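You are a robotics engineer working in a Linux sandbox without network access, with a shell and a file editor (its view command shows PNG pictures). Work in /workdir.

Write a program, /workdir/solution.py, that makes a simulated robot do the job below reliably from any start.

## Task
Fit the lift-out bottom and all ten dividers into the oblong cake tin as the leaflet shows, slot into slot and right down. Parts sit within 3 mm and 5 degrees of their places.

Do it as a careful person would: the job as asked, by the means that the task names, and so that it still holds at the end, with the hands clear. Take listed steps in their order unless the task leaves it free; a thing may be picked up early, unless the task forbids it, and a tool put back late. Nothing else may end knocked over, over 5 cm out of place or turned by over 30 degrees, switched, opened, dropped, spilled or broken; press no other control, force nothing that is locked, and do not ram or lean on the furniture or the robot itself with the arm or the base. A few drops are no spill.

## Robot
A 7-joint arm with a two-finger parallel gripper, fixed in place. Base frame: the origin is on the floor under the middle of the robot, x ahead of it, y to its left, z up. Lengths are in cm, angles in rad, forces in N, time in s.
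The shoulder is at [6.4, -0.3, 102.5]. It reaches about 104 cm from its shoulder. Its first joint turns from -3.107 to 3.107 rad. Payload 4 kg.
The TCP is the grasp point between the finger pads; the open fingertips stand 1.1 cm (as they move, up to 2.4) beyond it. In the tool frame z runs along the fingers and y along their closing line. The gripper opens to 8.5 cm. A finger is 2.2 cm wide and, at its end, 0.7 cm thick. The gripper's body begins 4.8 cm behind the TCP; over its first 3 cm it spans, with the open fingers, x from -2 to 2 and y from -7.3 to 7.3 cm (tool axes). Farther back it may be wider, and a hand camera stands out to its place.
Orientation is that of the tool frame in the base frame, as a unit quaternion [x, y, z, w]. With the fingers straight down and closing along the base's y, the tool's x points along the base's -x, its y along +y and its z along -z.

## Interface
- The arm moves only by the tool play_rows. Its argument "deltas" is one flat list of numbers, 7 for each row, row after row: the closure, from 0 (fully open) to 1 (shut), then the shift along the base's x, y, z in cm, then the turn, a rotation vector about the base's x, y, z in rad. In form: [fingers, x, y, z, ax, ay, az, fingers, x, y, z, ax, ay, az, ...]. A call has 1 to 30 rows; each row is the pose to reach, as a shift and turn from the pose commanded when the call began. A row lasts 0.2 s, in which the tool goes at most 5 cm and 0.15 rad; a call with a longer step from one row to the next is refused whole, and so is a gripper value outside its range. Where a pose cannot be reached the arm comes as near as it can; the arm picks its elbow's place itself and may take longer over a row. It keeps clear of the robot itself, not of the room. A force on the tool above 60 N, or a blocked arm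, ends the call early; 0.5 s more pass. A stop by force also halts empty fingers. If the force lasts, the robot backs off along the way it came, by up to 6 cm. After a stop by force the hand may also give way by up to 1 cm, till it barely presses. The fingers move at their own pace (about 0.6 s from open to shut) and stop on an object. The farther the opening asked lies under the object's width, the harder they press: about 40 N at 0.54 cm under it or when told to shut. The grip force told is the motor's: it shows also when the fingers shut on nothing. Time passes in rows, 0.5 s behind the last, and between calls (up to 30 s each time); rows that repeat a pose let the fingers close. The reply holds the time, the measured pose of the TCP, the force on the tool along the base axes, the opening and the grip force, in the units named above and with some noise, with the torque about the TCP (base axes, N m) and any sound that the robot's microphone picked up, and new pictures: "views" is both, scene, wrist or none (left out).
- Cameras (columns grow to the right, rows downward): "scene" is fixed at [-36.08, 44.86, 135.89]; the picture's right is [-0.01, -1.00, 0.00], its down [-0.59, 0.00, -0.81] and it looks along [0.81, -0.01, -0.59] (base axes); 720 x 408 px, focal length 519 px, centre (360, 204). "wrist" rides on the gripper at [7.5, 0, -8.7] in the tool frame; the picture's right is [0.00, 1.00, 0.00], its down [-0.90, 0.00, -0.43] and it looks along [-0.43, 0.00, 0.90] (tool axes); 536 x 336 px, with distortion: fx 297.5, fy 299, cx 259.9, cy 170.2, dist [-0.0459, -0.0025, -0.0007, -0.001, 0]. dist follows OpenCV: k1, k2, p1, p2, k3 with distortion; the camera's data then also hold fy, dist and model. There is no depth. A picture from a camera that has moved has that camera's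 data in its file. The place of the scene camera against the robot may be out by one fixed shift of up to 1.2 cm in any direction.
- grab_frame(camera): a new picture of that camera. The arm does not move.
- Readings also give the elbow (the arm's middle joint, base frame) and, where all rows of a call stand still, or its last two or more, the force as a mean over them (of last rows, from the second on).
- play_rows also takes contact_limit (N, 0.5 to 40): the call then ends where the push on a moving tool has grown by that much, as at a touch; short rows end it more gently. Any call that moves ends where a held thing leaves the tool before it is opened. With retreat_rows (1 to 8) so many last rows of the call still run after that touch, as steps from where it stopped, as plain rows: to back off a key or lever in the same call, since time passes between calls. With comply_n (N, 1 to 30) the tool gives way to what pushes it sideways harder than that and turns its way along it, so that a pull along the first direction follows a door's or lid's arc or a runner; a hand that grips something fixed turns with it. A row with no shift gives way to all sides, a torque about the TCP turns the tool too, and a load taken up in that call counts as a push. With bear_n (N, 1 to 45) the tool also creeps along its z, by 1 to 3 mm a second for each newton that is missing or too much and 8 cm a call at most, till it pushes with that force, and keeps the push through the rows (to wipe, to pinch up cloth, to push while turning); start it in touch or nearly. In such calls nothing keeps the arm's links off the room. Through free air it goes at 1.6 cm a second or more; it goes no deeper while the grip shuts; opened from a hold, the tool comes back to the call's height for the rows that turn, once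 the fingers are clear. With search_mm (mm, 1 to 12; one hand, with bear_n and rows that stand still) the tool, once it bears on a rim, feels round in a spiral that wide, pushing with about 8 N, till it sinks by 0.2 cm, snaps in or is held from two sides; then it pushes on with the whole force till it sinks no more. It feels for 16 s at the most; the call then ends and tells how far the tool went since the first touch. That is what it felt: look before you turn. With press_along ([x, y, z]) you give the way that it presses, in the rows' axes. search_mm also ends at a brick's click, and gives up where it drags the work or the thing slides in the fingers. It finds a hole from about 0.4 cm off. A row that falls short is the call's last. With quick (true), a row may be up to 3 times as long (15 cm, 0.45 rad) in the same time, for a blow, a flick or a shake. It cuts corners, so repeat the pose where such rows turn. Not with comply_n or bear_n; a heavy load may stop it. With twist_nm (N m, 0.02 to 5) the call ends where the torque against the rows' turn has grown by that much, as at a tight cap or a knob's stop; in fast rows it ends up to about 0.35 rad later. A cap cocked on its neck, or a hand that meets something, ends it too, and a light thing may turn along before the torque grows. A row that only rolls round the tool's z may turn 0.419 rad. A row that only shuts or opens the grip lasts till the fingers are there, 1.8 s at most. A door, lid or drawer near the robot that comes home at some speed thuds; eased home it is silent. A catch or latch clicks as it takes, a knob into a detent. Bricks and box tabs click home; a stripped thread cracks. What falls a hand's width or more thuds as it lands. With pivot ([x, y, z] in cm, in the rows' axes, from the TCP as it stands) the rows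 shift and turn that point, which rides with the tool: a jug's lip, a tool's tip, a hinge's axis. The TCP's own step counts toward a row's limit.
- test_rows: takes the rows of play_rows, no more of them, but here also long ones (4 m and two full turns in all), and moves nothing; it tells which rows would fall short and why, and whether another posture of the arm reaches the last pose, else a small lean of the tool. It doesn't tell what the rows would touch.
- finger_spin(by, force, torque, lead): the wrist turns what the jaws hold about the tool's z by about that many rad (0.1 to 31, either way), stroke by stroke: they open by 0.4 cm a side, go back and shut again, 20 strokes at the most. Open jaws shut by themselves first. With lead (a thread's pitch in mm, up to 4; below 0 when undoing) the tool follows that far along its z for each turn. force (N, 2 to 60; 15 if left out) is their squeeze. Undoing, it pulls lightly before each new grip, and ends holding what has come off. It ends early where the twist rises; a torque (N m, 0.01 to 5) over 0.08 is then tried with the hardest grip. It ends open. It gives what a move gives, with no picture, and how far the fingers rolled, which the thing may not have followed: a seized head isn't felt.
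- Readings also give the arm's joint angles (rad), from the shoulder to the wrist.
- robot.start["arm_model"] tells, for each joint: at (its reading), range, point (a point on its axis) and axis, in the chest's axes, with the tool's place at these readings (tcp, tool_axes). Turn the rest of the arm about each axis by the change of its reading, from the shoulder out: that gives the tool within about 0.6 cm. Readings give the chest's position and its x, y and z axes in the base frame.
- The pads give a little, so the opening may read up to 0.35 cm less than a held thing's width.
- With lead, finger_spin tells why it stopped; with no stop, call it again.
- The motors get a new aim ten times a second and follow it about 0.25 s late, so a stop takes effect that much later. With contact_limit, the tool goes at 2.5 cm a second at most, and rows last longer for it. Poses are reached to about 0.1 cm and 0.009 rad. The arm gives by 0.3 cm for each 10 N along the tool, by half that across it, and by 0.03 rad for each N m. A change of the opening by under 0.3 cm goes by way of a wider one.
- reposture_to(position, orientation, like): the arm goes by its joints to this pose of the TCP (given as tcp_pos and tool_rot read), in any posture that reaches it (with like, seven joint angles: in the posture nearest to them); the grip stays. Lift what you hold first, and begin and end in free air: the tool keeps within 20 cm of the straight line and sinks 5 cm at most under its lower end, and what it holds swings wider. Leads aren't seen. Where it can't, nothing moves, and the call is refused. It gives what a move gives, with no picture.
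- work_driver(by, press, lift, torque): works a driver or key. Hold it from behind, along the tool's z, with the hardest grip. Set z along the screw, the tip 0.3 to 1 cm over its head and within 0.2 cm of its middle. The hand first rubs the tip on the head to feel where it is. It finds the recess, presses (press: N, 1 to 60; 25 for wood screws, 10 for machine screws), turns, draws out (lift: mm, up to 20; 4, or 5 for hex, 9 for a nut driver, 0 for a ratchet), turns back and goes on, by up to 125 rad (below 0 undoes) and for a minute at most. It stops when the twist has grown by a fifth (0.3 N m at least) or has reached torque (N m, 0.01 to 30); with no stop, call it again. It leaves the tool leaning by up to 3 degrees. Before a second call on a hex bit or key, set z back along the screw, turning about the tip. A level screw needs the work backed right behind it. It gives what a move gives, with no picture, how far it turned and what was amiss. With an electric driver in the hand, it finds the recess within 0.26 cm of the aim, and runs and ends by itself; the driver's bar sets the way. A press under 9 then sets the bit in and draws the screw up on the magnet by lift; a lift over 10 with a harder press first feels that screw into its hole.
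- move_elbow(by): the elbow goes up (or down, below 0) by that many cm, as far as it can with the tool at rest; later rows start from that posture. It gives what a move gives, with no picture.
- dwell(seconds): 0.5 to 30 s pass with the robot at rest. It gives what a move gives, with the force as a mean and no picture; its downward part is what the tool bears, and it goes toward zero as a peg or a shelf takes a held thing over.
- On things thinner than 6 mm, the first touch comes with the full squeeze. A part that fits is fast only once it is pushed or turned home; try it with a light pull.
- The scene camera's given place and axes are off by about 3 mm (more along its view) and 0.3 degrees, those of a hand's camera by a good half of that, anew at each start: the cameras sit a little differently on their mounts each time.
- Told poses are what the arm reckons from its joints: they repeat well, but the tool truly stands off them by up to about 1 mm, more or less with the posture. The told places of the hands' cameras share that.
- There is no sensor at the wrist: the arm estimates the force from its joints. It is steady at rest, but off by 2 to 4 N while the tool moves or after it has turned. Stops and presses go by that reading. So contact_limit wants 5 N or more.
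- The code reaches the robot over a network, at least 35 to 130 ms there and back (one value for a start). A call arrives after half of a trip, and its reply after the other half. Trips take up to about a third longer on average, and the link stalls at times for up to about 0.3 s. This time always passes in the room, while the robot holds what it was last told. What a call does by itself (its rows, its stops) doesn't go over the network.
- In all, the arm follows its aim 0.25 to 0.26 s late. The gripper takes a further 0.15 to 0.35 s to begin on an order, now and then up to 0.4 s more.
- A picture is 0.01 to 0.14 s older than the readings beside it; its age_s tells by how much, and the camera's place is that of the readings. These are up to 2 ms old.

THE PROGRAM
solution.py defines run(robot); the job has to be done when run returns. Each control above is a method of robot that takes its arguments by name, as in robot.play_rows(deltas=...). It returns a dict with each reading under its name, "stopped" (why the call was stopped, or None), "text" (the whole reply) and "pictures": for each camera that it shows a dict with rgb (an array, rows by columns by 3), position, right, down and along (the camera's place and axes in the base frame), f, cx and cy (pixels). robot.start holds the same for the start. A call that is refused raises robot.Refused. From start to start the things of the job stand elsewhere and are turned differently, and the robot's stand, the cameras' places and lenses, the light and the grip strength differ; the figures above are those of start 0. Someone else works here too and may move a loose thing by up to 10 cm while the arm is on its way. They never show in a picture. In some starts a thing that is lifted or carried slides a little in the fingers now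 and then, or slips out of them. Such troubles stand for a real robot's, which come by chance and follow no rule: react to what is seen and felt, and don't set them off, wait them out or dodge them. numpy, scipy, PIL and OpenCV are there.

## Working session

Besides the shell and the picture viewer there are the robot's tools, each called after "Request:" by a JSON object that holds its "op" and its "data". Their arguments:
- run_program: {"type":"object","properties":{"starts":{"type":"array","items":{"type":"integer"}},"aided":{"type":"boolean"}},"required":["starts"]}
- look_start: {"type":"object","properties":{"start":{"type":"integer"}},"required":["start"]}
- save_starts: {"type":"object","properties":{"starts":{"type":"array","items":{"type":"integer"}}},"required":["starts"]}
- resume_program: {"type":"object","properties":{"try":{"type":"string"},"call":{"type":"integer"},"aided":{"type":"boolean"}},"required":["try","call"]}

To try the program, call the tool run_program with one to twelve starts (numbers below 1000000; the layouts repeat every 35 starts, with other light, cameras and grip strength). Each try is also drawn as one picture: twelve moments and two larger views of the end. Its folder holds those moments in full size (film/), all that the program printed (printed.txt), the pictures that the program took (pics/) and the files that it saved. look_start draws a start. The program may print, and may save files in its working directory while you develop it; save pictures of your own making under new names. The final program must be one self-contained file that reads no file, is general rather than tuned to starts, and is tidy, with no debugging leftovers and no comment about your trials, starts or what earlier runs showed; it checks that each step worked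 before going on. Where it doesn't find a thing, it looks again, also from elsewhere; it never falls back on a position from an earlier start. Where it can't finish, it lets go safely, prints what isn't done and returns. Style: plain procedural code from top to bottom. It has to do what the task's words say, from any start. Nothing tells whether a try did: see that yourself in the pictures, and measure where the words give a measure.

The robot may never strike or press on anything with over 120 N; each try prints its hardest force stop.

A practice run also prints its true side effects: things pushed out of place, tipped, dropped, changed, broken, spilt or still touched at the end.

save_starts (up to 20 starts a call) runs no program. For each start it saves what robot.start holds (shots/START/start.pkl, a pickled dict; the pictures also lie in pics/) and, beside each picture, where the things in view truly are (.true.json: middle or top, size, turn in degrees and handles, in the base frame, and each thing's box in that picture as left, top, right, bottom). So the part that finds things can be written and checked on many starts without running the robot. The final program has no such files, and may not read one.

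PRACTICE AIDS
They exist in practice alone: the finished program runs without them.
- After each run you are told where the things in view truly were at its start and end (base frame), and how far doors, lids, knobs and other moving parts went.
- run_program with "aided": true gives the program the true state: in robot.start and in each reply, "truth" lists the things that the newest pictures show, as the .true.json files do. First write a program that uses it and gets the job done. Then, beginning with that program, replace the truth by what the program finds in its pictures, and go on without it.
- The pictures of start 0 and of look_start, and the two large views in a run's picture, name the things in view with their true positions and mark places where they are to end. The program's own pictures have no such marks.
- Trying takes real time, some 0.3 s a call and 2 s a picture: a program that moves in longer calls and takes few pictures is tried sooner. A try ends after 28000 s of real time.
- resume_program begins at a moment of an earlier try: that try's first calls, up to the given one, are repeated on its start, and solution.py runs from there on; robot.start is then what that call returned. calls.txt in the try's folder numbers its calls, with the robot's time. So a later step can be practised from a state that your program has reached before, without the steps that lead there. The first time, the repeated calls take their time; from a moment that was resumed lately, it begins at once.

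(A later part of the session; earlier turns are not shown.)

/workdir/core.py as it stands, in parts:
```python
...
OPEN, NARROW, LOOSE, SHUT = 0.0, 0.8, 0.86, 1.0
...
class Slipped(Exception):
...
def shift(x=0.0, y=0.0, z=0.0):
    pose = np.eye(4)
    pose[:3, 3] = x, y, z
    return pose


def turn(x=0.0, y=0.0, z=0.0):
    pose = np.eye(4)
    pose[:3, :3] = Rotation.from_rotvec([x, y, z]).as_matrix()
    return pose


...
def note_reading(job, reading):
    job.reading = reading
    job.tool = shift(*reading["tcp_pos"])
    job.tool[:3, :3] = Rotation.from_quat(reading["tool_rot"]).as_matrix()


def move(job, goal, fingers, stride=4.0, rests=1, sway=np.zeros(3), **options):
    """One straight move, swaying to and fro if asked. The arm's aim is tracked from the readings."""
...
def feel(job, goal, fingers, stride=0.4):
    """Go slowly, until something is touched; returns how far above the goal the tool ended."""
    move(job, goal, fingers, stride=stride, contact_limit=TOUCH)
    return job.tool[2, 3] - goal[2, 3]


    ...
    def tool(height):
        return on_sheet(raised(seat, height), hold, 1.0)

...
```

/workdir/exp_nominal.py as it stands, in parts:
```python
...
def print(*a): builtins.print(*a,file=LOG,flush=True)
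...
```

```bash
cd /workdir && sed -n 420,640p core.py; echo ------; cat dev/harness.py
```

```text
            tin = board @ shift(*TIN_ON_BOARD)
            spot = tin @ shift(y=6) @ turn(z=QUARTER)
            approach(job, point_at(spot, standoff, 1.5))
            tin, _ = search(look_at(job, spot, standoff), job.mount, tin, RIM_MARKS, (6, 6, 5, 0.09), 0.4)
            view = look_at(job, tin @ shift(y=2) @ turn(z=QUARTER), 22)
            tin = locate(job, view, tin, RIM_MARKS, (1.5, 1.5, 2, 0.04), 0.25, ANY_HEIGHT)
            if tin is not None:
                return tin
        travel(job, shift(*SHOULDER) @ turn(z=swing) @ shift(*-SHOULDER) @ job.aim, OPEN)
        picture = job.robot.grab_frame(camera="scene")["pictures"]["scene"]
    raise Unfinished("the tin was not found")


def survey_tin(job):
    """Feel the tin's floor and view its rim from three sides: its pose and the camera's error."""
    for _ in range(3):
        tin = find_tin(job)
        error = press_on(job, tin @ shift(z=-TIN_DEPTH) @ turn(z=QUARTER), 7.0, 2.0)
        if abs(error) > 1.5:
            continue
        tin = raised(tin, error)
        views = [look_at(job, tin @ turn(z=side * QUARTER), 19) for side in (0, 1, 2)]
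        mount = np.eye(4)
        for _ in range(2):
            tin, mount, agree = refine(views, mount, tin, RIM_MARKS, LEVEL,
                                       (0.1, 0.1, 0.2, 0.001, 0.001, 0))
        if agree > 0.6:
            job.tin, job.mount = tin, mount
            job.board = tin @ inv(shift(*TIN_ON_BOARD))
            return
    raise Unfinished("the tin could not be measured")


def bottom_in_tin(job):
    """Measure tin and bottom anew; True if the bottom lies flat on the tin's floor."""
    for standoff in (15, 19):
        view = look_at(job, job.tin @ shift(y=0.8) @ turn(z=QUARTER), standoff)
        seat = raised(job.tin, WALL_HEIGHT - TIN_DEPTH)
        bottom = locate(job, view, seat, WALL_MARKS, (0.5, 0.5, 0, 0.02), 0.1, LEVEL)
        if bottom is not None:
            free = refine([view], job.mount, bottom, WALL_MARKS, (1, 1, 1, 0.02, 0.02, 0.05))[0]
            if abs(offset(seat, free)[2]) < 0.5:
                job.bottom = bottom
                return True
    return False


# ---------------------------------------------------------------- the bottom

def find_bottom(job):
    """The bottom's pose on the board, from far and then from close by; None if it is not seen."""
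    usual = job.board @ shift(-3, -10, WALL_HEIGHT)
    for ahead, standoff in ((8, 30), (0, 30), (4, 36)):
        view = look_at(job, usual @ shift(y=ahead) @ turn(z=QUARTER), standoff)
        bottom, _ = search(view, job.mount, usual, BOTTOM_MARKS, (12, 11, 0, 0.6), 0.4)
        view = look_at(job, bottom @ turn(z=QUARTER), 14)
        bottom = locate(job, view, bottom, BOTTOM_MARKS, (1, 1, 0, 0.05), 0.12, LEVEL)
        if bottom is not None:
            return bottom
    return None


def entry_pose(job, height, back, swing, roll, pitch):
    """The held wall's pose, by the height of its foot over the rim and the far end's swing."""
    foot = job.tin @ shift(WALL_X + back, 0, height)
    slant = turn(z=-swing / (2 * WALL_X)) @ turn(y=-pitch) @ turn(x=roll)
    return foot @ slant @ shift(z=WALL_HEIGHT) @ turn(z=QUARTER)


def lower_bottom(job, hold):
    """Put the far corner in first, then the far end, then the held end; True if all went in."""
    start = entry_pose(job, 4.5, 0.6, 0.5, 0.085, 0.07) @ hold
    travel(job, start, SHUT, stride=1.5)
    trim(job, start, SHUT)
    for stage in ((2.2, 0.6, 0.5, 0.085, 0.07), (2.1, 0.6, -0.3, 0.085, 0.07),
                  (1.3, 0.6, -0.3, 0.02, 0.07), (0.9, 0.0, 0.0, 0.01, 0.06),
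                  (-0.6, 0.0, 0.0, 0.0, 0.04), (-2.15, 0.0, 0.0, 0.0, 0.025)):
        if feel(job, entry_pose(job, *stage) @ hold, SHUT, stride=0.3) > 0.5:
            travel(job, start, SHUT, stride=1.0)
            return False
    return True


def fit_bottom(job):
    for _ in range(5):
        bottom = find_bottom(job)
        if bottom is None:
            continue
        wall = bottom @ shift(WALL_X) @ turn(z=QUARTER)
        hold = take(job, wall, pinch(0, 3.3, 0.06))
        if hold is None:
            continue
        try:
            travel(job, raised(wall, 8.5) @ hold, SHUT, stride=1.0)
            if not any(lower_bottom(job, hold) for _ in range(2)):
                travel(job, raised(wall, 8.5) @ hold, SHUT, stride=1.5)
                feel(job, wall @ hold, SHUT)
            let_go(job, 6)
        except Slipped:
            travel(job, raised(job.aim, 5), LOOSE)
        if bottom_in_tin(job):
            return
    raise Unfinished("the bottom does not lie in the tin")


# ---------------------------------------------------------------- the dividers

def find_divider(job, kind, racks):
    """The pose of the next divider that stands in its rack; empty places are struck off the list."""
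    while racks:
        guess = job.board @ racks[0]
        for aside in (2.0, -2.0):
            view = look_at(job, guess @ shift(y=aside), kind.standoff)
            rough, _ = search(view, job.mount, guess, kind.marks, (0, 1.2, 0, 0.03), 0.1)
            sheet = locate(job, view, rough, kind.marks, (3.0, 0.2, 0, 0.01), 0.1, LEVEL)
            if sheet is not None:
                return sheet
        racks.pop(0)
    return None


def choose_hold(kind, sheet, seat):
    """A long divider is held at its middle, a short one beside it, where the fingers fit a cell."""
    if kind is LONG:
        return pinch(0, 2.0, 0)
    for tilt in np.arange(0.1, 0.53, 0.01):
        depth = 2.0 - 1.35 * tilt
        hold = pinch(1.95 + (depth + 1.1 * np.sin(tilt)) * np.tan(tilt) / 2, depth, tilt)
        if max(stretch(raised(sheet, 2) @ hold), stretch(raised(seat, 7) @ hold)) < WRIST_REACH:
            break
    return hold


def lower_divider(job, kind, seat, hold):
    """Lower a held divider, swaying lengthwise where its corners enter; returns the height left."""
    def tool(height):
        return on_sheet(raised(seat, height), hold, 1.0)

    travel(job, tool(CARRY), SHUT)
    trim(job, tool(CARRY), SHUT)
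    if feel(job, tool(kind.entry + 0.9), SHUT) < 0.3:
        move(job, tool(kind.entry - 0.6), SHUT, stride=0.05, sway=0.27 * seat[:3, 0], contact_limit=14)
    return feel(job, tool(-0.15), SHUT, stride=0.3) - 0.15


def level_divider(job, seat, hold):
    """Stand a held divider on the bare board, which levels it; returns the hold as it then is."""
    spot = job.board @ shift(-3, -10, 4) @ turn(z=offset(job.board, seat)[5])
    travel(job, on_sheet(raised(seat, CARRY + 1), hold, 1.0), SHUT, stride=1.0)
    travel(job, raised(spot, CARRY + 1.5) @ hold, SHUT)
    travel(job, raised(spot, 3.5) @ hold, SHUT, stride=2.0)
    move(job, raised(spot, -1.5) @ hold, SHUT, stride=0.3, contact_limit=12)
    hold = raised(hold, job.tool[2, 3] - (spot @ hold)[2, 3])
    travel(job, raised(spot, CARRY + 1.5) @ hold, SHUT, stride=1.5)
    return hold


def insert_divider(job, kind, seat, hold):
    """Work a held divider down into its slots; True if it went in."""
    for along, across in ((0, 0), (0, 0), (0.2, 0.15), (-0.2, -0.15), (0.2, -0.15), (-0.2, 0.15)):
        if lower_divider(job, kind, seat @ shift(along, across), hold) < 0.75:
            return True
        hold = level_divider(job, seat, hold)
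    return False


def fit_divider(job, kind, racks, seat_in_bottom):
    sheet = None
    for _ in range(6):
        seat = job.bottom @ seat_in_bottom
        seat = seat @ shift(offset(seat, job.tin)[0] / 2)
        if sheet is None:
            sheet = find_divider(job, kind, racks)
        if sheet is None:
            raise Unfinished(f"no {kind.name} was found")
        hold = take(job, sheet, choose_hold(kind, sheet, seat))
        if hold is None:
            sheet = None
            continue
        try:
            travel(job, on_sheet(raised(sheet, 2), hold, 3.3), SHUT, stride=1.0)
            travel(job, on_sheet(raised(sheet, 8), hold, 3.3), SHUT, stride=1.5)
            if not insert_divider(job, kind, seat, hold):
                raise Unfinished(f"a {kind.name} does not go into its slots")
        except Slipped:
            travel(job, raised(job.aim, 3), LOOSE)
            sheet = None
            continue
        let_go(job, 3.5)
        height = press_on(job, seat @ shift(1.75, 0.35), 2.0, 1.0)
        if abs(height) < SEATED:
            racks.pop(0)
            return
        sheet = raised(seat, height)
    raise Unfinished(f"a {kind.name} could not be fitted")


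def run(robot):
    job = SimpleNamespace(robot=robot, mount=np.eye(4), holding=False)
    note_reading(job, robot.start)
    job.aim = job.tool
    try:
        survey_tin(job)
        fit_bottom(job)
        for kind in (LONG, SHORT):
            racks = list(kind.racks)
            for seat in kind.seats:
                fit_divider(job, kind, racks, seat)
                if not bottom_in_tin(job):
                    raise Unfinished("the bottom is no longer seen in the tin")
        print("The bottom and all ten dividers are in the tin.")
    except Unfinished as reason:
        print(f"Not finished: {reason}.")
------


# ======== dev harness ========
import time as _time, pickle as _pickle, builtins as _b
np.set_printoptions(suppress=True,precision=2,linewidth=220,floatmode='fixed')
_LOG=open('log.txt','w'); _J={}
_B=turn(z=-np.pi/4)[:3,:3]
def _log(*a): _b.print(*a,file=_LOG,flush=True)
def _bf(p): return (np.array(p)-_J['o'])@_B
def _truth(cam='scene'):
    if not _J['aided']: return []
    return _J['robot'].grab_frame(camera=cam).get('truth',[])
def _near(key,want,things):
    c=[(_bf(t['centre'])-want,t) for t in things if key in t['name'] and 'board' not in t['name']]
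    if not c: return None
    d,t=min(c,key=lambda x:norm(x[0])); return d,round((t['yaw']+45+45)%90-45,1),t['tilt']
class _Rob:
    def __init__(s,r): s.r=r; s.n=0; s.start=r.start; s.Refused=r.Refused
    def __getattr__(s,k):
        f=getattr(s.r,k)
        def g(**kw):
            s.n+=1; return f(**kw)
        return g
def _wrap(name,after=None,before=None):
    f=globals()[name]
    def g(*a,**k):
        if before: before(*a,**k)
        r=f(*a,**k)
        if after: after(r,*a,**k)
        return r
    globals()[name]=g
_move=move
def move(job,goal,fingers,**k):
    _J['job']=job
    try: _move(job,goal,fingers,**k)
    except Slipped:
        _log('SLIP call',job.robot.n,'t',job.reading['t'],'since grip %.1f'%(job.reading['t']-_J.get('tg',0)),'tcp',_bf(job.tool[:3,3]),job.reading['stopped'])
        if _J['aided']:
            job.robot.dwell(seconds=1.5)
            _log('   AFTER',[(t['name'][:2],_bf(t['centre']),t['yaw'],t['tilt']) for t in _truth() if ('divider' in t['name'] or 'bottom' in t['name']) and 'board' not in t['name'] and (t['tilt']>0 or t['centre'][2] not in(76.2,76.7,77.4))])
        raise
    e=between(goal,job.tool); r=job.reading
    _log('    .',job.robot.n,r['t'],_bf(job.tool[:3,3]),'e',e[:3]@_B,np.round(e[3:]@_B*1000).astype(int),'F',np.round(np.array(r['wrist_force'])@_B).astype(int),'op',r['opening'],(r['stopped'] or '')[:50])
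_search=search
def search(*a):
    r=_search(*a); _J['score']=r[1]; return r
_refine=refine
def refine(*a):
    r=_refine(*a); _J['agree']=r[2]; return r
def _pp(p): return None if p is None else np.r_[_bf(p[:3,3]),(np.degrees(np.arctan2(p[1,0],p[0,0]))+90)%90-45]
_wrap('locate',lambda r,job,view,guess,marks,*a:_log('  locate',len(marks),_pp(r),'score %.2f agree %.2f'%(_J['score'],_J['agree'])))
_wrap('match_board',lambda r,p:_log('  board',_pp(r[0]),'%.2f'%r[1]))
_wrap('survey_tin',lambda r,job:_log('TIN',_pp(job.tin),'agree %.2f'%_J['agree'],'mount',between(np.eye(4),job.mount)*[1,1,1,100,100,100]))
_wrap('press_on',lambda r,job,*a:_log('  press %.2f'%r,'call',job.robot.n))
def _tk(r,job,sheet,hold):
    _J['tg']=job.reading['t']; _log('  take',_pp(sheet),None if r is None else offset(hold,r)[[0,2,4]],'call',job.robot.n,'ff',job.reading['finger_force'])
_wrap('take',_tk)
_wrap('lower_divider',lambda r,job,*a:_log('  lowered %.2f'%r,'call',job.robot.n),lambda job,kind,seat,hold:_J.update(seat=seat,hold=hold,first=True))
_wrap('level_divider',lambda r,job,seat,hold:_log('  LEVELLED dz %.2f'%(r[2,3]-hold[2,3]),'call',job.robot.n))
_wrap('lower_bottom',lambda r,job,*a:_log('  bottom lowered',r,'call',job.robot.n))
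def _tr(r,job,goal,fingers):
    if job.holding and _J.pop('first',None) and _J['aided'] and PROBE:
        th=_truth(); b=[t for t in th if 'bottom' in t['name']]
        if b:
            seat=_bf(b[0]['centre'])+(inv(job.bottom)@_J['seat'])[:3,3]+[0,0,2.9-2+7.5]
            _log('  HELD',_near('divider',seat,th),'bottom',_bf(b[0]['centre']),b[0]['yaw'],'seen',_pp(job.bottom))
_wrap('trim',_tr)
PROBE=True
_run=run
def run(robot):
    rob=_Rob(robot); _J['robot']=rob; _J['aided']='truth' in robot.start; _J['o']=np.zeros(3)
    if _J['aided']:
        s=[t for t in robot.start['truth'] if t['name']=='short divider']
        l=[t for t in robot.start['truth'] if t['name']=='long divider']
        if s and l:
            U0=round(((np.array(s[0]['centre'])@_B)[0]-25.5)/5)*5+2; V0=round(((np.array(l[0]['centre'])@_B)[1]-61.5)/5)*5+61.5
            _J['o']=_B@[U0,V0,0]; _log('STAND',U0,V0)
    t0=_time.process_time()
    _run(rob)
    th=_truth()+_truth('wrist')
    _log('END cpu %.0f'%(_time.process_time()-t0),sorted({(t['name'][:2],t['centre'][2],t['tilt']) for t in th if ('divider' in t['name'] or 'bottom' in t['name']) and 'board' not in t['name']}))
```

View /workdir/start0/pics/000_scene.png

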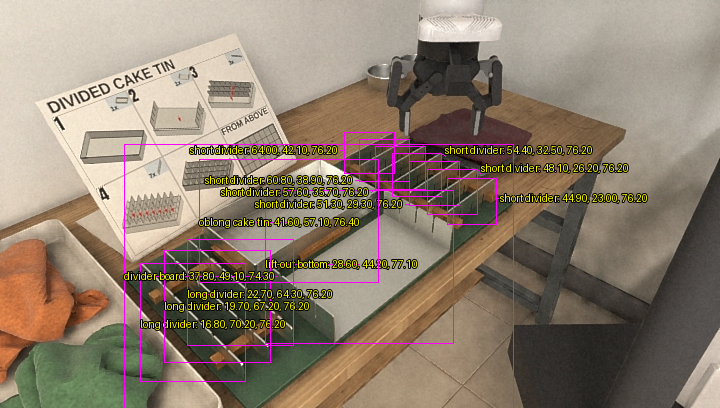

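```bash
cd /workdir && grep -v '^    \.' runs/013_start17/log.txt | cut -c1-220; echo; grep -v '^    \.' runs/013_start27/log.txt | cut -c1-220
```

```text
STAND 12 61.5
  board [-0.33 -1.04 73.00 -0.00] 0.49
  locate 76 [-3.21  8.35 78.80  0.26] score 0.73 agree 0.76
  press -0.24 call 6
TIN [-3.18  8.30 78.56  0.28] agree 0.90 mount [-0.03  0.01  0.24 -0.03 -0.19  0.00]
  locate 80 [ -3.21 -10.01  79.96   0.25] score 0.96 agree 0.91
  take [10.64 -9.95 79.96  0.25] [-0.02  0.02  0.00] call 17 ff 33.1
  bottom lowered True call 26
  locate 48 [-3.17  8.28 80.26  0.52] score 0.95 agree 0.93
  locate 64 [-21.53  -0.02  78.16   0.22] score 0.82 agree 1.00
  take [-21.53  -0.02  78.16   0.22] [-0.02 -0.02  0.00] call 35 ff 32.6
  HELD (array([-0.07, -0.01, -0.00]), 0.0, 0) bottom [-3.02  8.29 77.40] -45.0 seen [-3.17  8.28 80.26  0.52]
  lowered 0.97 call 42
  LEVELLED dz 0.00 call 47
  HELD (array([-0.35,  0.13, -0.10]), 0.0, 1) bottom [-2.81  8.22 77.40] -45.0 seen [-3.17  8.28 80.26  0.52]
  lowered 0.97 call 52
  LEVELLED dz -0.02 call 57
  HELD (array([-0.44, -0.00, -0.00]), 0.0, 1) bottom [-2.74  8.29 77.40] -45.0 seen [-3.17  8.28 80.26  0.52]
  lowered 1.00 call 62
  LEVELLED dz 0.01 call 67
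  HELD (array([-0.27,  0.12, -0.00]), 1.0, 1) bottom [-2.88  8.15 77.40] -44.0 seen [-3.17  8.28 80.26  0.52]
  lowered 1.11 call 72
  LEVELLED dz 1.05 call 77
  HELD (array([ 0.34,  0.05, -6.40]), 1.0, 3) bottom [-3.37  8.22 84.90] -44.0 seen [-3.17  8.28 80.26  0.52]
  lowered 1.64 call 82
  LEVELLED dz -0.13 call 87
  HELD (array([-0.06,  0.35, -6.50]), 0.0, 2) bottom [-3.09  7.94 84.80] -44.0 seen [-3.17  8.28 80.26  0.52]
  lowered 1.75 call 92
  LEVELLED dz 0.02 call 97
END cpu 5 [('li', 85.8, 4), ('lo', 76.2, 0), ('lo', 86.1, 3), ('sh', 76.2, 0)]

STAND 7 66.5
  board [-0.64 -2.86 73.00 -0.00] 0.36
  locate 76 [-3.04  8.46 78.60  0.18] score 0.97 agree 1.00
  press -0.06 call 6
TIN [-2.98  8.19 78.54  0.25] agree 0.98 mount [-0.29  0.11 -0.01  0.11 -0.17  0.00]
  locate 80 [ -2.99 -10.22  79.94   0.14] score 0.95 agree 0.96
  take [ 10.86 -10.18  79.94   0.14] [-0.01 -0.02  0.00] call 14 ff 22.6
  bottom lowered True call 22
  locate 48 [-2.82  8.04 80.24  0.52] score 0.96 agree 0.91
  locate 64 [-21.35  -0.16  78.14   0.20] score 0.81 agree 0.98
  take [-21.35  -0.16  78.14   0.20] [-0.04 -0.01 -0.00] call 31 ff 22.6
  HELD (array([-0.14, -0.15, -0.00]), 0.0, 5) bottom [-2.83  8.24 77.40] -45.0 seen [-2.82  8.04 80.24  0.52]
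  lowered 0.00 call 38
  press -0.06 call 43
  locate 48 [-3.07  7.91 80.24  0.61] score 0.95 agree 0.93
  locate 64 [-25.56  -0.18  78.14   0.20] score 0.80 agree 0.98
  take [-25.56  -0.18  78.14   0.20] [-0.01 -0.02 -0.00] call 48 ff 22.2
  HELD (array([-0.12, -0.21, -0.00]), 0.0, 0) bottom [-3.11  8.10 77.40] -45.0 seen [-3.07  7.91 80.24  0.61]
  lowered 0.98 call 58
  LEVELLED dz 0.03 call 63
  HELD (array([-0.40, -0.21, -0.00]), 1.0, 0) bottom [-2.83  8.10 77.40] -45.0 seen [-3.07  7.91 80.24  0.61]
  lowered 0.95 call 68
  LEVELLED dz 0.00 call 73
  HELD (array([-0.41, -0.13, -0.10]), 1.0, 0) bottom [-2.83  8.10 77.40] -45.0 seen [-3.07  7.91 80.24  0.61]
  lowered 0.94 call 78
  LEVELLED dz -0.02 call 83
  HELD (array([-0.46, -0.22,  0.10]), 1.0, 0) bottom [-2.83  8.10 77.40] -45.0 seen [-3.07  7.91 80.24  0.61]
  lowered -0.03 call 90
  press -0.58 call 95
  take [-3.02  7.91 78.06  0.61] [ 0.02  0.01 -0.00] call 98 ff 22.4
  HELD (array([ 0.02, -0.21,  0.60]), 1.0, 0) bottom [-2.97  8.10 77.40] -45.0 seen [-3.07  7.91 80.24  0.61]
  lowered -0.11 call 105
  press -0.60 call 110
  take [-3.02  7.91 78.04  0.61] [ 0.01 -0.02  0.00] call 113 ff 22.4
  HELD (array([-0.12, -0.07,  0.60]), 0.0, 0) bottom [-2.90  8.03 77.40] -45.0 seen [-3.07  7.91 80.24  0.61]
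  lowered 0.39 call 122
  press 0.30 call 127
  take [-3.02  7.91 78.94  0.61] [-0.02  0.01  0.01] call 132 ff 21.8
  HELD (array([ 0.31, -0.21,  0.70]), 0.0, 4) bottom [-3.25  8.10 77.40] -45.0 seen [-3.07  7.91 80.24  0.61]
  lowered 0.30 call 140
  press 0.89 call 145
  take [-3.02  7.91 79.53  0.61] [-0.02  0.01 -0.00] call 148 ff 22.1
  HELD (array([ 0.31, -0.21, -0.00]), 1.0, 4) bottom [-3.25  8.10 77.40] -45.0 seen [-3.07  7.91 80.24  0.61]
  lowered 0.90 call 156
  LEVELLED dz -0.07 call 161
  HELD (array([ 0.38, -0.14, -0.10]), 1.0, 0) bottom [-3.25  8.10 77.40] -45.0 seen [-3.07  7.91 80.24  0.61]
  lowered 0.98 call 166
  LEVELLED dz 0.27 call 171
  HELD (array([ 0.30, -0.13, -0.00]), 1.0, 0) bottom [-3.25  8.10 77.40] -45.0 seen [-3.07  7.91 80.24  0.61]
  lowered 0.77 call 177
  LEVELLED dz 1.05 call 182
  HELD (array([-0.03, -0.36, -6.70]), 0.0, 3) bottom [-2.97  8.24 85.10] -45.0 seen [-3.07  7.91 80.24  0.61]
  lowered 1.51 call 187
  LEVELLED dz -0.22 call 192
  HELD (array([ 0.37, -0.22, -6.70]), 0.0, 2) bottom [-3.32  8.17 84.90] -45.0 seen [-3.07  7.91 80.24  0.61]
  lowered 1.84 call 200
  LEVELLED dz -0.55 call 205
  HELD (array([ 0.25, -0.20, -2.00]), 0.0, 1) bottom [-3.11  8.10 79.40] -45.0 seen [-3.07  7.91 80.24  0.61]
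  lowered 3.74 call 210
  LEVELLED dz -0.03 call 215
END cpu 6 [('li', 79.4, 9), ('lo', 76.2, 0), ('lo', 78.7, 9), ('lo', 85.2, 1), ('sh', 76.2, 0)]
```

```bash
cd /workdir && for s in 0 24 9; do echo == $s; grep -v '^    \.' runs/013_start$s/log.txt | grep -v 'locate' | head -32| cut -c1-200; done
```

```text
== 0
STAND -8 61.5
  board [ 0.58 -1.04 73.00 -0.00] 0.40
  press 0.15 call 6
TIN [-3.09  8.29 78.61 -0.07] agree 0.89 mount [ 0.03  0.13 -0.11  0.15 -0.01 -0.00]
  take [ 10.75 -10.09  80.01  -0.17] [ 0.04 -0.00 -0.00] call 15 ff 34.5
  bottom lowered True call 24
  take [-21.46  -0.03  78.21  -0.18] [0.04 0.03 0.00] call 31 ff 34.0
  HELD (array([-0.13, -0.08,  0.10]), 0.0, 0) bottom [-3.03  8.36 77.40] -45.0 seen [-3.06  8.35 80.31 -0.04]
  lowered 0.02 call 41
  press -0.02 call 46
  take [-25.68  -0.02  78.21  -0.14] [-0.00 -0.06  0.00] call 54 ff 34.2
  HELD (array([ 0.06, -0.07,  0.20]), 0.0, 0) bottom [-3.10  8.43 77.40] -45.0 seen [-3.10  8.41 80.31  0.00]
  lowered -0.13 call 61
  press -0.01 call 66
  take [-29.85  -0.03  78.21  -0.11] [-0.02  0.01 -0.00] call 71 ff 34.1
  HELD (array([ 0.05,  0.01, -0.00]), 0.0, 0) bottom [-3.10  8.43 77.40] -45.0 seen [-3.13  8.41 80.31  0.08]
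  lowered 1.00 call 81
  LEVELLED dz 0.02 call 86
  HELD (array([-0.30, -0.06, -0.00]), 0.0, 0) bottom [-2.82  8.43 77.40] -45.0 seen [-3.13  8.41 80.31  0.08]
  lowered 0.97 call 92
  LEVELLED dz -0.01 call 97
  HELD (array([-0.24, -0.05, -0.00]), 0.0, 0) bottom [-2.82  8.43 77.40] -45.0 seen [-3.13  8.41 80.31  0.08]
  lowered 0.99 call 102
  LEVELLED dz 0.02 call 107
  HELD (array([-0.29,  0.00, -0.00]), 0.0, 0) bottom [-2.82  8.43 77.40] -45.0 seen [-3.13  8.41 80.31  0.08]
  lowered -0.02 call 112
  press -0.59 call 117
  take [-3.10  4.51 78.12  0.08] [ 0.01  0.07 -0.00] call 120 ff 34.2
  HELD (array([-0.09,  0.01,  0.60]), 0.0, 0) bottom [-2.82  8.43 77.40] -45.0 seen [-3.13  8.41 80.31  0.08]
  lowered -0.24 call 128
  press -0.03 call 133
  take [ 23.46 -13.48  78.21  -0.14] [ 0.05 -0.01  0.00] call 139 ff 33.1
== 24
STAND 7 51.5
  board [-0.64 -0.59 73.00 -0.00] 0.51
  press -0.23 call 6
TIN [-3.06  8.20 78.59  0.10] agree 0.97 mount [-0.16  0.03  0.18 -0.09  0.30  0.00]
  take [ 13.67 -11.24  79.99   0.40] [ 0.05 -0.03  0.00] call 14 ff 27.7
  bottom lowered True call 22
  take [-21.43  -0.04  78.19   0.12] [0.01 0.04 0.00] call 29 ff 27.0
  HELD (array([-0.04, -0.01, -0.00]), 0.0, 0) bottom [-2.97  8.39 77.40] 135.0 seen [-3.01  8.29 80.29  0.11]
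  lowered -0.00 call 36
  press -0.03 call 41
  take [-25.63  -0.07  78.19   0.12] [-0.06 -0.03 -0.00] call 46 ff 27.4
  HELD (array([-0.08, -0.07, -0.10]), 0.0, 0) bottom [-3.04  8.32 77.40] 135.0 seen [-3.08  8.30 80.29  0.13]
  lowered 0.02 call 53
  press -0.01 call 58
  take [-29.84  -0.05  78.19   0.14] [ 0.01  0.03 -0.01] call 63 ff 26.7
  HELD (array([-0.09,  0.01, -0.00]), 0.0, 0) bottom [-3.04  8.32 77.40] 135.0 seen [-3.10  8.33 80.29  0.10]
  lowered 0.99 call 70
  LEVELLED dz -0.02 call 75
  HELD (array([-0.30, -0.06, -0.00]), 0.0, 1) bottom [-2.83  8.39 77.40] 135.0 seen [-3.10  8.33 80.29  0.10]
  lowered 0.99 call 81
  LEVELLED dz 0.02 call 86
  HELD (array([-0.32,  0.02, -0.00]), 0.0, 0) bottom [-2.83  8.39 77.40] 135.0 seen [-3.10  8.33 80.29  0.10]
  lowered 0.98 call 92
  LEVELLED dz 0.02 call 97
  HELD (array([-0.29,  0.00, -0.10]), 0.0, 0) bottom [-2.90  8.32 77.40] 135.0 seen [-3.10  8.33 80.29  0.10]
  lowered -0.02 call 102
  press -0.59 call 107
  take [-3.08  4.43 78.10  0.10] [-0.04  0.02 -0.00] call 110 ff 27.3
  HELD (array([-0.02, -0.06,  0.50]), 0.0, 0) bottom [-2.97  8.39 77.40] 135.0 seen [-3.10  8.33 80.29  0.10]
  lowered 0.41 call 119
  press 0.88 call 124
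  take [-3.08  4.43 79.57  0.10] [ 0.03  0.04 -0.00] call 127 ff 26.8
== 9
STAND -3 61.5
  board [ 1.94 -1.04 76.00 -0.00] 0.51
  press -0.11 call 6
TIN [-3.00  8.36 78.59 -0.06] agree 0.88 mount [-0.17 -0.22  0.09  0.06  0.12  0.00]
  take [10.85 -9.99 79.99 -0.07] [-0.01  0.01 -0.00] call 14 ff 26.9
  bottom lowered True call 22
  take [-21.42   0.04  78.19  -0.26] [ 0.00  0.01 -0.00] call 29 ff 27.2
  HELD (array([ 0.27,  0.13, -0.10]), 0.0, 0) bottom [-2.94  8.36 77.40] -45.0 seen [-2.89  8.45 80.29 -0.18]
  lowered 1.01 call 36
  LEVELLED dz 0.02 call 41
  HELD (array([ 0.48,  0.06, -0.00]), 0.0, 0) bottom [-3.15  8.43 77.40] -45.0 seen [-2.89  8.45 80.29 -0.18]
  lowered 0.02 call 47
  press -0.02 call 52
  take [-25.58   0.04  78.19  -0.01] [-0.05  0.02  0.00] call 57 ff 26.2
  HELD (array([ 0.03,  0.00, -0.00]), 0.0, 1) bottom [-2.94  8.50 77.40] -45.0 seen [-2.94  8.45 80.29 -0.30]
  lowered 0.01 call 64
  press -0.02 call 69
  take [-29.80   0.04  78.19  -0.27] [-0.02 -0.01 -0.00] call 74 ff 27.2
  HELD (array([ 0.10,  0.01, -0.00]), 0.0, 0) bottom [-2.94  8.50 77.40] -45.0 seen [-2.94  8.50 80.29 -0.29]
  lowered 0.99 call 81
  LEVELLED dz 0.02 call 86
  HELD (array([ 0.39,  0.01, -0.00]), 0.0, 0) bottom [-3.22  8.50 77.40] -45.0 seen [-2.94  8.50 80.29 -0.29]
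  lowered -0.00 call 91
  press -0.01 call 96
  take [ 23.59 -13.36  78.19  -0.23] [ 0.01 -0.01 -0.00] call 101 ff 27.1
  HELD (array([ 0.03, -0.06, -0.00]), 0.0, 0) bottom [-2.94  8.50 77.40] -45.0 seen [-2.92  8.52 80.29 -0.23]
  lowered -0.03 call 109
  press -0.01 call 114
  take [23.60 -8.87 78.19 -0.24] [ 0.01  0.05 -0.00] call 119 ff 26.6
  HELD (array([ 0.07, -0.07, -0.30]), 0.0, 4) bottom [-2.94  8.50 77.40] -45.0 seen [-2.95  8.50 80.29 -0.21]
  lowered 0.18 call 126
  press -0.03 call 131
```

```bash
cd /workdir && awk '/call 71/,/call 133/' runs/013_start0/log.txt | cut -c1-190; sed -n 76,83p runs/013_start0/calls.txt | cut -c1-200
```

```text
  take [-29.85  -0.03  78.21  -0.11] [-0.02  0.01 -0.00] call 71 ff 34.1
    . 72 167.6 [-29.84  -0.03  80.57] e [ 0.01  0.01 -0.03] [0 1 5] F [-1  0 -2] op 0.2 
    . 73 169.4 [-29.84  -0.07  86.56] e [ 0.01 -0.02 -0.04] [0 1 5] F [0 1 0] op 0.2 
    . 74 172.6 [-3.07  4.55 86.65] e [0.02 0.04 0.05] [ 6  4 -6] F [-2  1 -2] op 0.2 
    . 75 173.6 [-3.02  4.51 86.62] e [0.06 0.00 0.02] [-3 -2  3] F [-2  1 -2] op 0.2 
    . 76 174.6 [-3.15  4.47 86.60] e [-0.06 -0.04 -0.00] [-3 -2  3] F [-2  1 -2] op 0.2 
    . 77 175.5 [-3.06  4.56 86.59] e [ 0.03  0.05 -0.01] [-3 -2  3] F [-2  1 -2] op 0.2 
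  HELD (array([ 0.05,  0.01, -0.00]), 0.0, 0) bottom [-3.10  8.43 77.40] -45.0 seen [-3.13  8.41 80.31  0.08]
    . 79 178.8 [-3.08  4.51 82.00] e [ 0.01  0.00 -0.00] [ 2  3 -2] F [0 2 0] op 0.2 
    . 80 185.4 [-3.07  4.56 80.56] e [0.01 0.05 0.06] [ 2  7 -2] F [ 0 -1  3] op 0.2 
    . 81 187.0 [-3.07  4.53 80.10] e [0.01 0.02 1.15] [ 1  9 -2] F [ 1 -1  2] op 0.2 stopped in row 5: the force on the tool changed by
  lowered 1.00 call 81
    . 82 189.3 [-3.09  4.51 87.56] e [-0.01  0.00 -0.04] [ 2 -4 -2] F [ 1 -1 -2] op 0.2 
    . 83 190.9 [ -3.09 -10.04  87.58] e [ 0.01 -0.03 -0.02] [ 2 -4 -2] F [ 1  0 -3] op 0.2 
    . 84 192.3 [ -3.13 -10.07  82.05] e [-0.03 -0.06 -0.05] [ 1 -6 -2] F [ 1 -1 -2] op 0.2 
    . 85 196.0 [-3.17 -9.99 78.62] e [-0.07  0.02  1.52] [ 2 -4 -2] F [0 1 2] op 0.2 stopped in row 16: the force on the tool changed b
    . 86 198.2 [ -3.09 -10.03  87.61] e [ 0.00 -0.02 -0.01] [-3  5 -2] F [-1  1 -1] op 0.2 
  LEVELLED dz 0.02 call 86
    . 87 199.8 [-3.07  4.53 86.59] e [ 0.01  0.02 -0.03] [-1 -1  7] F [ 0  0 -1] op 0.2 
    . 88 200.8 [-3.07  4.52 86.68] e [0.01 0.01 0.06] [-1 -1 -2] F [ 0  1 -2] op 0.2 
  HELD (array([-0.30, -0.06, -0.00]), 0.0, 0) bottom [-2.82  8.43 77.40] -45.0 seen [-3.13  8.41 80.31  0.08]
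    . 90 204.0 [-3.06  4.47 81.99] e [ 0.03 -0.03 -0.03] [-4  0 -2] F [0 1 0] op 0.2 
    . 91 210.6 [-3.00  4.48 80.59] e [ 0.09 -0.03  0.07] [0 8 0] F [0 0 2] op 0.2 
    . 92 212.2 [-3.09  4.54 80.09] e [-0.01  0.03  1.12] [0 8 3] F [ 1 -1  1] op 0.2 stopped in row 5: the force on the tool changed by
  lowered 0.97 call 92
    . 93 214.6 [-3.11  4.44 87.62] e [-0.02 -0.07 -0.00] [ 2 -4  3] F [1 0 0] op 0.2 
    . 94 216.2 [ -3.06 -10.07  87.60] e [ 0.04 -0.06 -0.02] [ 2 -4  3] F [ 1  0 -1] op 0.2 
    . 95 217.6 [-3.07 -9.99 82.08] e [ 0.02  0.01 -0.04] [-1 -5 -6] F [ 0 -1  0] op 0.2 
    . 96 221.3 [ -3.11 -10.02  78.61] e [-0.01 -0.01  1.49] [-2 -3 -2] F [1 0 1] op 0.2 stopped in row 16: the force on the tool changed b
    . 97 223.5 [-3.09 -9.97 87.59] e [ 0.01  0.04 -0.02] [-1  4  0] F [1 0 0] op 0.2 
  LEVELLED dz -0.01 call 97
    . 98 225.0 [-3.25  4.31 86.58] e [ 0.04 -0.05 -0.03] [-1  4  0] F [ 1  1 -1] op 0.2 
  HELD (array([-0.24, -0.05, -0.00]), 0.0, 0) bottom [-2.82  8.43 77.40] -45.0 seen [-3.13  8.41 80.31  0.08]
    . 100 228.3 [-3.25  4.42 81.99] e [ 0.04  0.07 -0.02] [-1  4  0] F [-1  1 -1] op 0.2 
    . 101 234.9 [-3.28  4.37 80.56] e [0.01 0.01 0.05] [ 0  2 -2] F [0 0 2] op 0.2 
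    . 102 236.6 [-3.26  4.45 80.10] e [0.02 0.09 1.14] [-2  1  0] F [1 0 0] op 0.2 stopped in row 5: the force on the tool changed by
  lowered 0.99 call 102
    . 103 238.9 [-3.12  4.48 87.53] e [-0.04 -0.03 -0.08] [ 3 -1  0] F [ 1  0 -2] op 0.2 
    . 104 240.5 [ -3.06 -10.04  87.62] e [ 0.04 -0.03  0.01] [4 2 0] F [0 1 0] op 0.2 
    . 105 241.9 [ -3.12 -10.05  82.10] e [-0.02 -0.04 -0.01] [2 3 0] F [ 0 -1  0] op 0.2 
    . 106 245.6 [ -3.16 -10.05  78.63] e [-0.06 -0.04  1.52] [ 1 -6  0] F [1 1 0] op 0.2 stopped in row 16: the force on the tool changed b
    . 107 247.8 [-3.07 -9.97 87.60] e [ 0.02  0.04 -0.03] [-4  2  0] F [ 1  0 -3] op 0.2 
  LEVELLED dz 0.02 call 107
    . 108 249.4 [-2.89  4.69 86.55] e [-0.00  0.03 -0.08] [-2  1  3] F [ 0  0 -1] op 0.2 
  HELD (array([-0.29,  0.00, -0.00]), 0.0, 0) bottom [-2.82  8.43 77.40] -45.0 seen [-3.13  8.41 80.31  0.08]
    . 110 252.6 [-2.91  4.62 81.99] e [-0.02 -0.04 -0.04] [-6  0  2] F [1 1 0] op 0.2 
    . 111 259.2 [-2.85  4.63 80.52] e [ 0.04 -0.03 -0.01] [-4  0  0] F [ 0 -1 -2] op 0.2 
    . 112 261.2 [-2.87  4.65 79.11] e [ 0.02 -0.01  0.13] [-1 -5  3] F [-1  0  4] op 0.2 
  lowered -0.02 call 112
    . 113 263.2 [-2.87  4.66 79.02] e [0.02 0.01 0.04] [3 1 3] F [1 0 2] op 1.21 
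    . 114 264.5 [-2.89  4.63 82.49] e [-0.01 -0.03 -0.01] [1 0 1] F [0 0 1] op 1.21 
    . 115 265.9 [-4.88  4.11 83.09] e [-0.03 -0.04 -0.02] [-2  6 -4] F [0 0 1] op 0.0 
    . 116 268.5 [-4.90  3.99 80.52] e [-0.05 -0.17  0.41] [ 1 -2 -4] F [ 1 -1  0] op 0.0 stopped in row 10: the force on the tool changed b
    . 117 269.9 [-4.83  4.13 86.12] e [ 0.02 -0.02  0.01] [ 1 -2 -4] F [0 0 0] op 0.0 
  press -0.59 call 117
    . 118 271.0 [-3.10  4.57 84.52] e [0.00 0.06 0.00] [0 0 6] F [0 0 0] op 1.68 
    . 119 274.4 [-3.12  4.50 78.45] e [-0.01 -0.01 -0.07] [ 0  0 -4] F [-1  1 -1] op 1.68 
    . 120 276.6 [-3.12  4.52 78.46] e [-0.01  0.01 -0.06] [ 0  0 -2] F [ 1  1 -1] op 0.2 
  take [-3.10  4.51 78.12  0.08] [ 0.01  0.07 -0.00] call 120 ff 34.2
    . 121 277.7 [-3.13  4.49 80.44] e [-0.01 -0.02 -0.01] [ 0  0 -2] F [-1  0 -2] op 0.2 
    . 122 279.5 [-3.16  4.44 86.47] e [-0.04 -0.06  0.02] [ 0  0 -4] F [ 0  1 -2] op 0.2 
    . 123 280.5 [-3.08  4.55 86.52] e [ 0.04  0.04 -0.02] [0 0 6] F [ 1  0 -1] op 0.2 
    . 124 281.5 [-3.07  4.54 86.63] e [0.05 0.03 0.09] [ 0  0 -2] F [ 0  0 -1] op 0.2 
  HELD (array([-0.09,  0.01,  0.60]), 0.0, 0) bottom [-2.82  8.43 77.40] -45.0 seen [-3.13  8.41 80.31  0.08]
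    . 126 284.7 [-3.09  4.49 81.92] e [ 0.03 -0.02 -0.02] [-2 -1 -2] F [ 0 -1  0] op 0.2 
    . 127 291.3 [-3.09  4.54 80.40] e [ 0.02  0.03 -0.04] [-2 -1 -2] F [0 1 0] op 0.2 
    . 128 293.3 [-3.13  4.47 78.80] e [-0.01 -0.03 -0.09] [-2 -1 -2] F [ 0 -1 -1] op 0.2 
  lowered -0.24 call 128
    . 129 295.3 [-3.14  4.47 78.88] e [-0.02 -0.04 -0.01] [-2 -1 -2] F [ 0 -1  0] op 1.21 
    . 130 296.7 [-3.17  4.52 82.41] e [-0.04  0.03  0.03] [ 1  0 -1] F [0 0 0] op 1.21 
    . 131 298.1 [-4.80  4.13 83.10] e [ 0.05 -0.02 -0.01] [ 0  0 -2] F [-1 -1 -1] op 0.0 
    . 132 300.5 [-4.86  4.23 81.08] e [-0.01  0.07  0.97] [ 2  1 -2] F [0 0 2] op 0.0 stopped in row 10: the force on the tool changed b
    . 133 301.9 [-4.90  4.18 86.04] e [-0.05  0.03 -0.07] [ 2  1 -2] F [0 0 0] op 0.0 
  press -0.03 call 133
76 174.6 s play_rows
77 175.5 s play_rows
78 175.6 s grab_frame
79 178.8 s play_rows
80 185.4 s play_rows
81 187.0 s play_rows
82 189.3 s play_rows
83 190.9 s play_rows
```

```bash
cd /workdir && cat > dev/exp_head.py <<'EOF'

# ======== experiment head ========
np.set_printoptions(suppress=True,precision=2,linewidth=220,floatmode='fixed')
_B=turn(z=-np.pi/4)[:3,:3]; _O=np.zeros(3)
def bf(p): return (np.array(p)-_O)@_B
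def mk(robot,U0,V0):
    global _O
    _O=_B@[U0,V0,0]
    job=SimpleNamespace(robot=robot,mount=np.eye(4),holding=False); note_reading(job,robot.start); job.aim=job.tool
    return job
def dv(pose,u=0,v=0,z=0): return shift(*(_B@[u,v,z]))@pose
def state(job,tag=''):
    th=job.robot.grab_frame(camera='scene').get('truth',[])
    me=bf(job.tool[:3,3]); out=[]
    for key in('long divider','lift-out','cake tin'):
        c=[t for t in th if key in t['name']]
        if c:
            t=min(c,key=lambda t:norm((bf(t['centre'])-me)[:2])); out.append(f"{key[:4]} {bf(t['centre'])} y{(t['yaw']+90)%90-45:.0f} t{t['tilt']}")
    print(tag,'tcp',me,'F',np.round(np.array(job.reading['wrist_force'])@_B).astype(int),'|',' | '.join(out),'STOP' if job.reading['stopped'] else '')
EOF
cat > dev/e1.py <<'EOF'
def run(robot):
    job=mk(robot,-8,61.5); top=job.tool.copy()
    state(job,'top')
    feel(job,dv(top,z=-4.6),SHUT); state(job,'2.9')
    for k in range(1,31):
        g=dv(top,u=-0.27*np.sin(k*np.pi/3),z=-4.6-0.05*k)
        move(job,g,SHUT,rests=1); job.aim=g; state(job,'%.2f'%(2.9-0.05*k))
    feel(job,dv(top,z=-7.6),SHUT,stride=0.3); state(job,'end')
    for k in range(1,6):
        move(job,dv(job.aim,z=0.7),SHUT); state(job,'up')
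EOF
cat core.py dev/exp_head.py dev/e1.py > solution.py
```

```text
(no output)
```

Request:
{"op": "resume_program", "data": {"try": "013_start0", "call": 77, "aided": true}}

```text
start 0: the program ran to its end; ended at 219 s after 75 calls; force stops 0; side effects: long divider is still touched; picture: runs/014_start0/film.png
truly, at the start (base frame, cm): lift-out bottom middle [28.6, 44.2, 77.1], turned -45.0 degrees; long divider middle [16.8, 70.2, 76.2], turned 45.0 degrees; long divider middle [19.7, 67.2, 76.2], turned 45.0 degrees; long divider middle [22.7, 64.3, 76.2], turned 45.0 degrees; short divider middle [44.9, 23.0, 76.2], turned -45.0 degrees; short divider middle [48.1, 26.2, 76.2], turned -45.0 degrees; short divider middle [51.3, 29.3, 76.2], turned -45.0 degrees; short divider middle [54.4, 32.5, 76.2], turned -45.0 degrees; short divider middle [57.6, 35.7, 76.2], turned -45.0 degrees; short divider middle [60.8, 38.9, 76.2], turned -45.0 degrees; short divider middle [64.0, 42.1, 76.2], turned -45.0 degrees; divider board middle [37.8, 49.1, 74.3], turned -45.0 degrees; oblong cake tin middle [41.6, 57.1, 76.4], turned -45.0 degrees
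truly, at the end (base frame, cm): lift-out bottom middle [41.6, 57.3, 77.4], turned -45.0 degrees; long divider middle [38.8, 54.6, 80.1], turned 135.0 degrees; long divider middle [41.6, 57.3, 76.7], turned 135.0 degrees; long divider middle [44.4, 60.1, 76.7], turned 135.0 degrees; short divider middle [44.9, 23.0, 76.2], turned -45.0 degrees; short divider middle [48.1, 26.2, 76.2], turned -45.0 degrees; short divider middle [51.3, 29.3, 76.2], turned -45.0 degrees; short divider middle [54.4, 32.5, 76.2], turned -45.0 degrees; short divider middle [57.6, 35.7, 76.2], turned -45.0 degrees; short divider middle [60.8, 38.9, 76.2], turned -45.0 degrees; short divider middle [64.0, 42.1, 76.2], turned -45.0 degrees; oblong cake tin middle [41.5, 57.2, 76.4], turned -45.0 degrees; divider board middle [37.8, 49.1, 74.3], turned -45.0 degrees; leaflet middle [54.5, 79.0, 86.3], turned -38.0 degrees; green t-shirt middle [3.3, 79.6, 76.0], its own corners (two of the hem, then the upper outer ends) [[1.6, 84.3, 73.6], [2.8, 78.2, 76.1], [3.3, 92.2, 73.6], [-4.7, 75.9, 73.5]], the middle of its top edge [15.8, 80.8, 73.7], 20% lying open; wash tray middle [12.2, 88.5, 75.5], turned -45.0 degrees
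 81.11] F [3 1 1] | long [-2.96  4.61 78.70] y0 t0 | lift [-3.24  8.43 77.40] y0 t0 | cake [-3.10  8.29 76.40] y0 t0 
1.90 tcp [-2.95  4.61 81.08] F [3 0 1] | long [-2.96  4.61 78.70] y0 t0 | lift [-3.24  8.43 77.40] y0 t0 | cake [-3.10  8.29 76.40] y0 t0 
1.85 tcp [-2.95  4.61 81.07] F [1 0 2] | long [-2.96  4.61 78.60] y0 t0 | lift [-3.24  8.43 77.40] y0 t0 | cake [-3.10  8.29 76.40] y0 t0 
1.80 tcp [-2.88  4.52 80.99] F [-2  0  1] | long [-2.89  4.54 78.50] y0 t0 | lift [-3.24  8.43 77.40] y0 t0 | cake [-3.10  8.29 76.40] y0 t0 
1.75 tcp [-2.83  4.52 80.96] F [-2  0  1] | long [-2.89  4.54 78.50] y0 t1 | lift [-3.24  8.43 77.40] y0 t0 | cake [-3.10  8.29 76.40] y0 t0 
1.70 tcp [-3.12  4.48 80.77] F [-1  1  0] | long [-3.17  4.54 78.30] y0 t0 | lift [-3.24  8.43 77.40] y0 t0 | cake [-3.10  8.29 76.40] y0 t0 
1.65 tcp [-3.18  4.56 80.81] F [2 0 1] | long [-3.17  4.54 78.40] y0 t0 | lift [-3.24  8.43 77.40] y0 t0 | cake [-3.10  8.29 76.40] y0 t0 
1.60 tcp [-3.18  4.58 80.75] F [2 0 2] | long [-3.24  4.61 78.30] y0 t0 | lift [-3.24  8.43 77.40] y0 t0 | cake [-3.10  8.29 76.40] y0 t0 
1.55 tcp [-3.13  4.50 80.64] F [-1  1  0] | long [-3.17  4.54 78.20] y0 t0 | lift [-3.24  8.43 77.40] y0 t0 | cake [-3.10  8.29 76.40] y0 t0 
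1.50 tcp [-2.92  4.50 80.59] F [-2  0  1] | long [-2.96  4.47 78.20] y0 t0 | lift [-3.10  8.43 77.40] y0 t0 | cake [-3.10  8.29 76.40] y0 t0 
1.45 tcp [-2.91  4.52 80.60] F [-3  0  0] | long [-3.03  4.54 78.20] y0 t0 | lift [-3.10  8.43 77.40] y0 t0 | cake [-3.10  8.29 76.40] y0 t0 
1.40 tcp [-3.04  4.55 80.45] F [0 0 1] | long [-3.03  4.54 78.00] y0 t0 | lift [-3.10  8.43 77.40] y0 t0 | cake [-3.10  8.29 76.40] y0 t0 
end tcp [-3.08  4.58 79.13] F [0 0 1] | long [-3.10  4.61 76.70] y0 t0 | lift [-3.10  8.43 77.40] y0 t0 | cake [-3.10  8.29 76.40] y0 t0 
up tcp [-3.07  4.55 79.69] F [1 1 0] | long [-3.17  4.54 77.30] y0 t0 | lift [-3.10  8.43 77.40] y0 t0 | cake [-3.10  8.29 76.40] y0 t0 
up tcp [-3.09  4.54 80.39] F [ 0  0 -1] | long [-3.10  4.47 78.00] y0 t0 | lift [-3.10  8.43 77.40] y0 t0 | cake [-3.10  8.29 76.40] y0 t0 
up tcp [-3.14  4.56 81.08] F [ 0  0 -2] | long [-3.17  4.54 78.60] y0 t0 | lift [-3.10  8.43 77.40] y0 t0 | cake [-3.10  8.29 76.40] y0 t0 
up tcp [-3.11  4.55 81.83] F [ 0 -1 -1] | long [-3.17  4.54 79.40] y0 t0 | lift [-3.10  8.43 77.40] y0 t0 | cake [-3.10  8.29 76.40] y0 t0 
up tcp [-3.10  4.52 82.55] F [ 0  0 -1] | long [-3.17  4.54 80.10] y0 t0 | lift [-3.10  8.43 77.40] y0 t0 | cake [-3.10  8.29 76.40] y0 t0
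```

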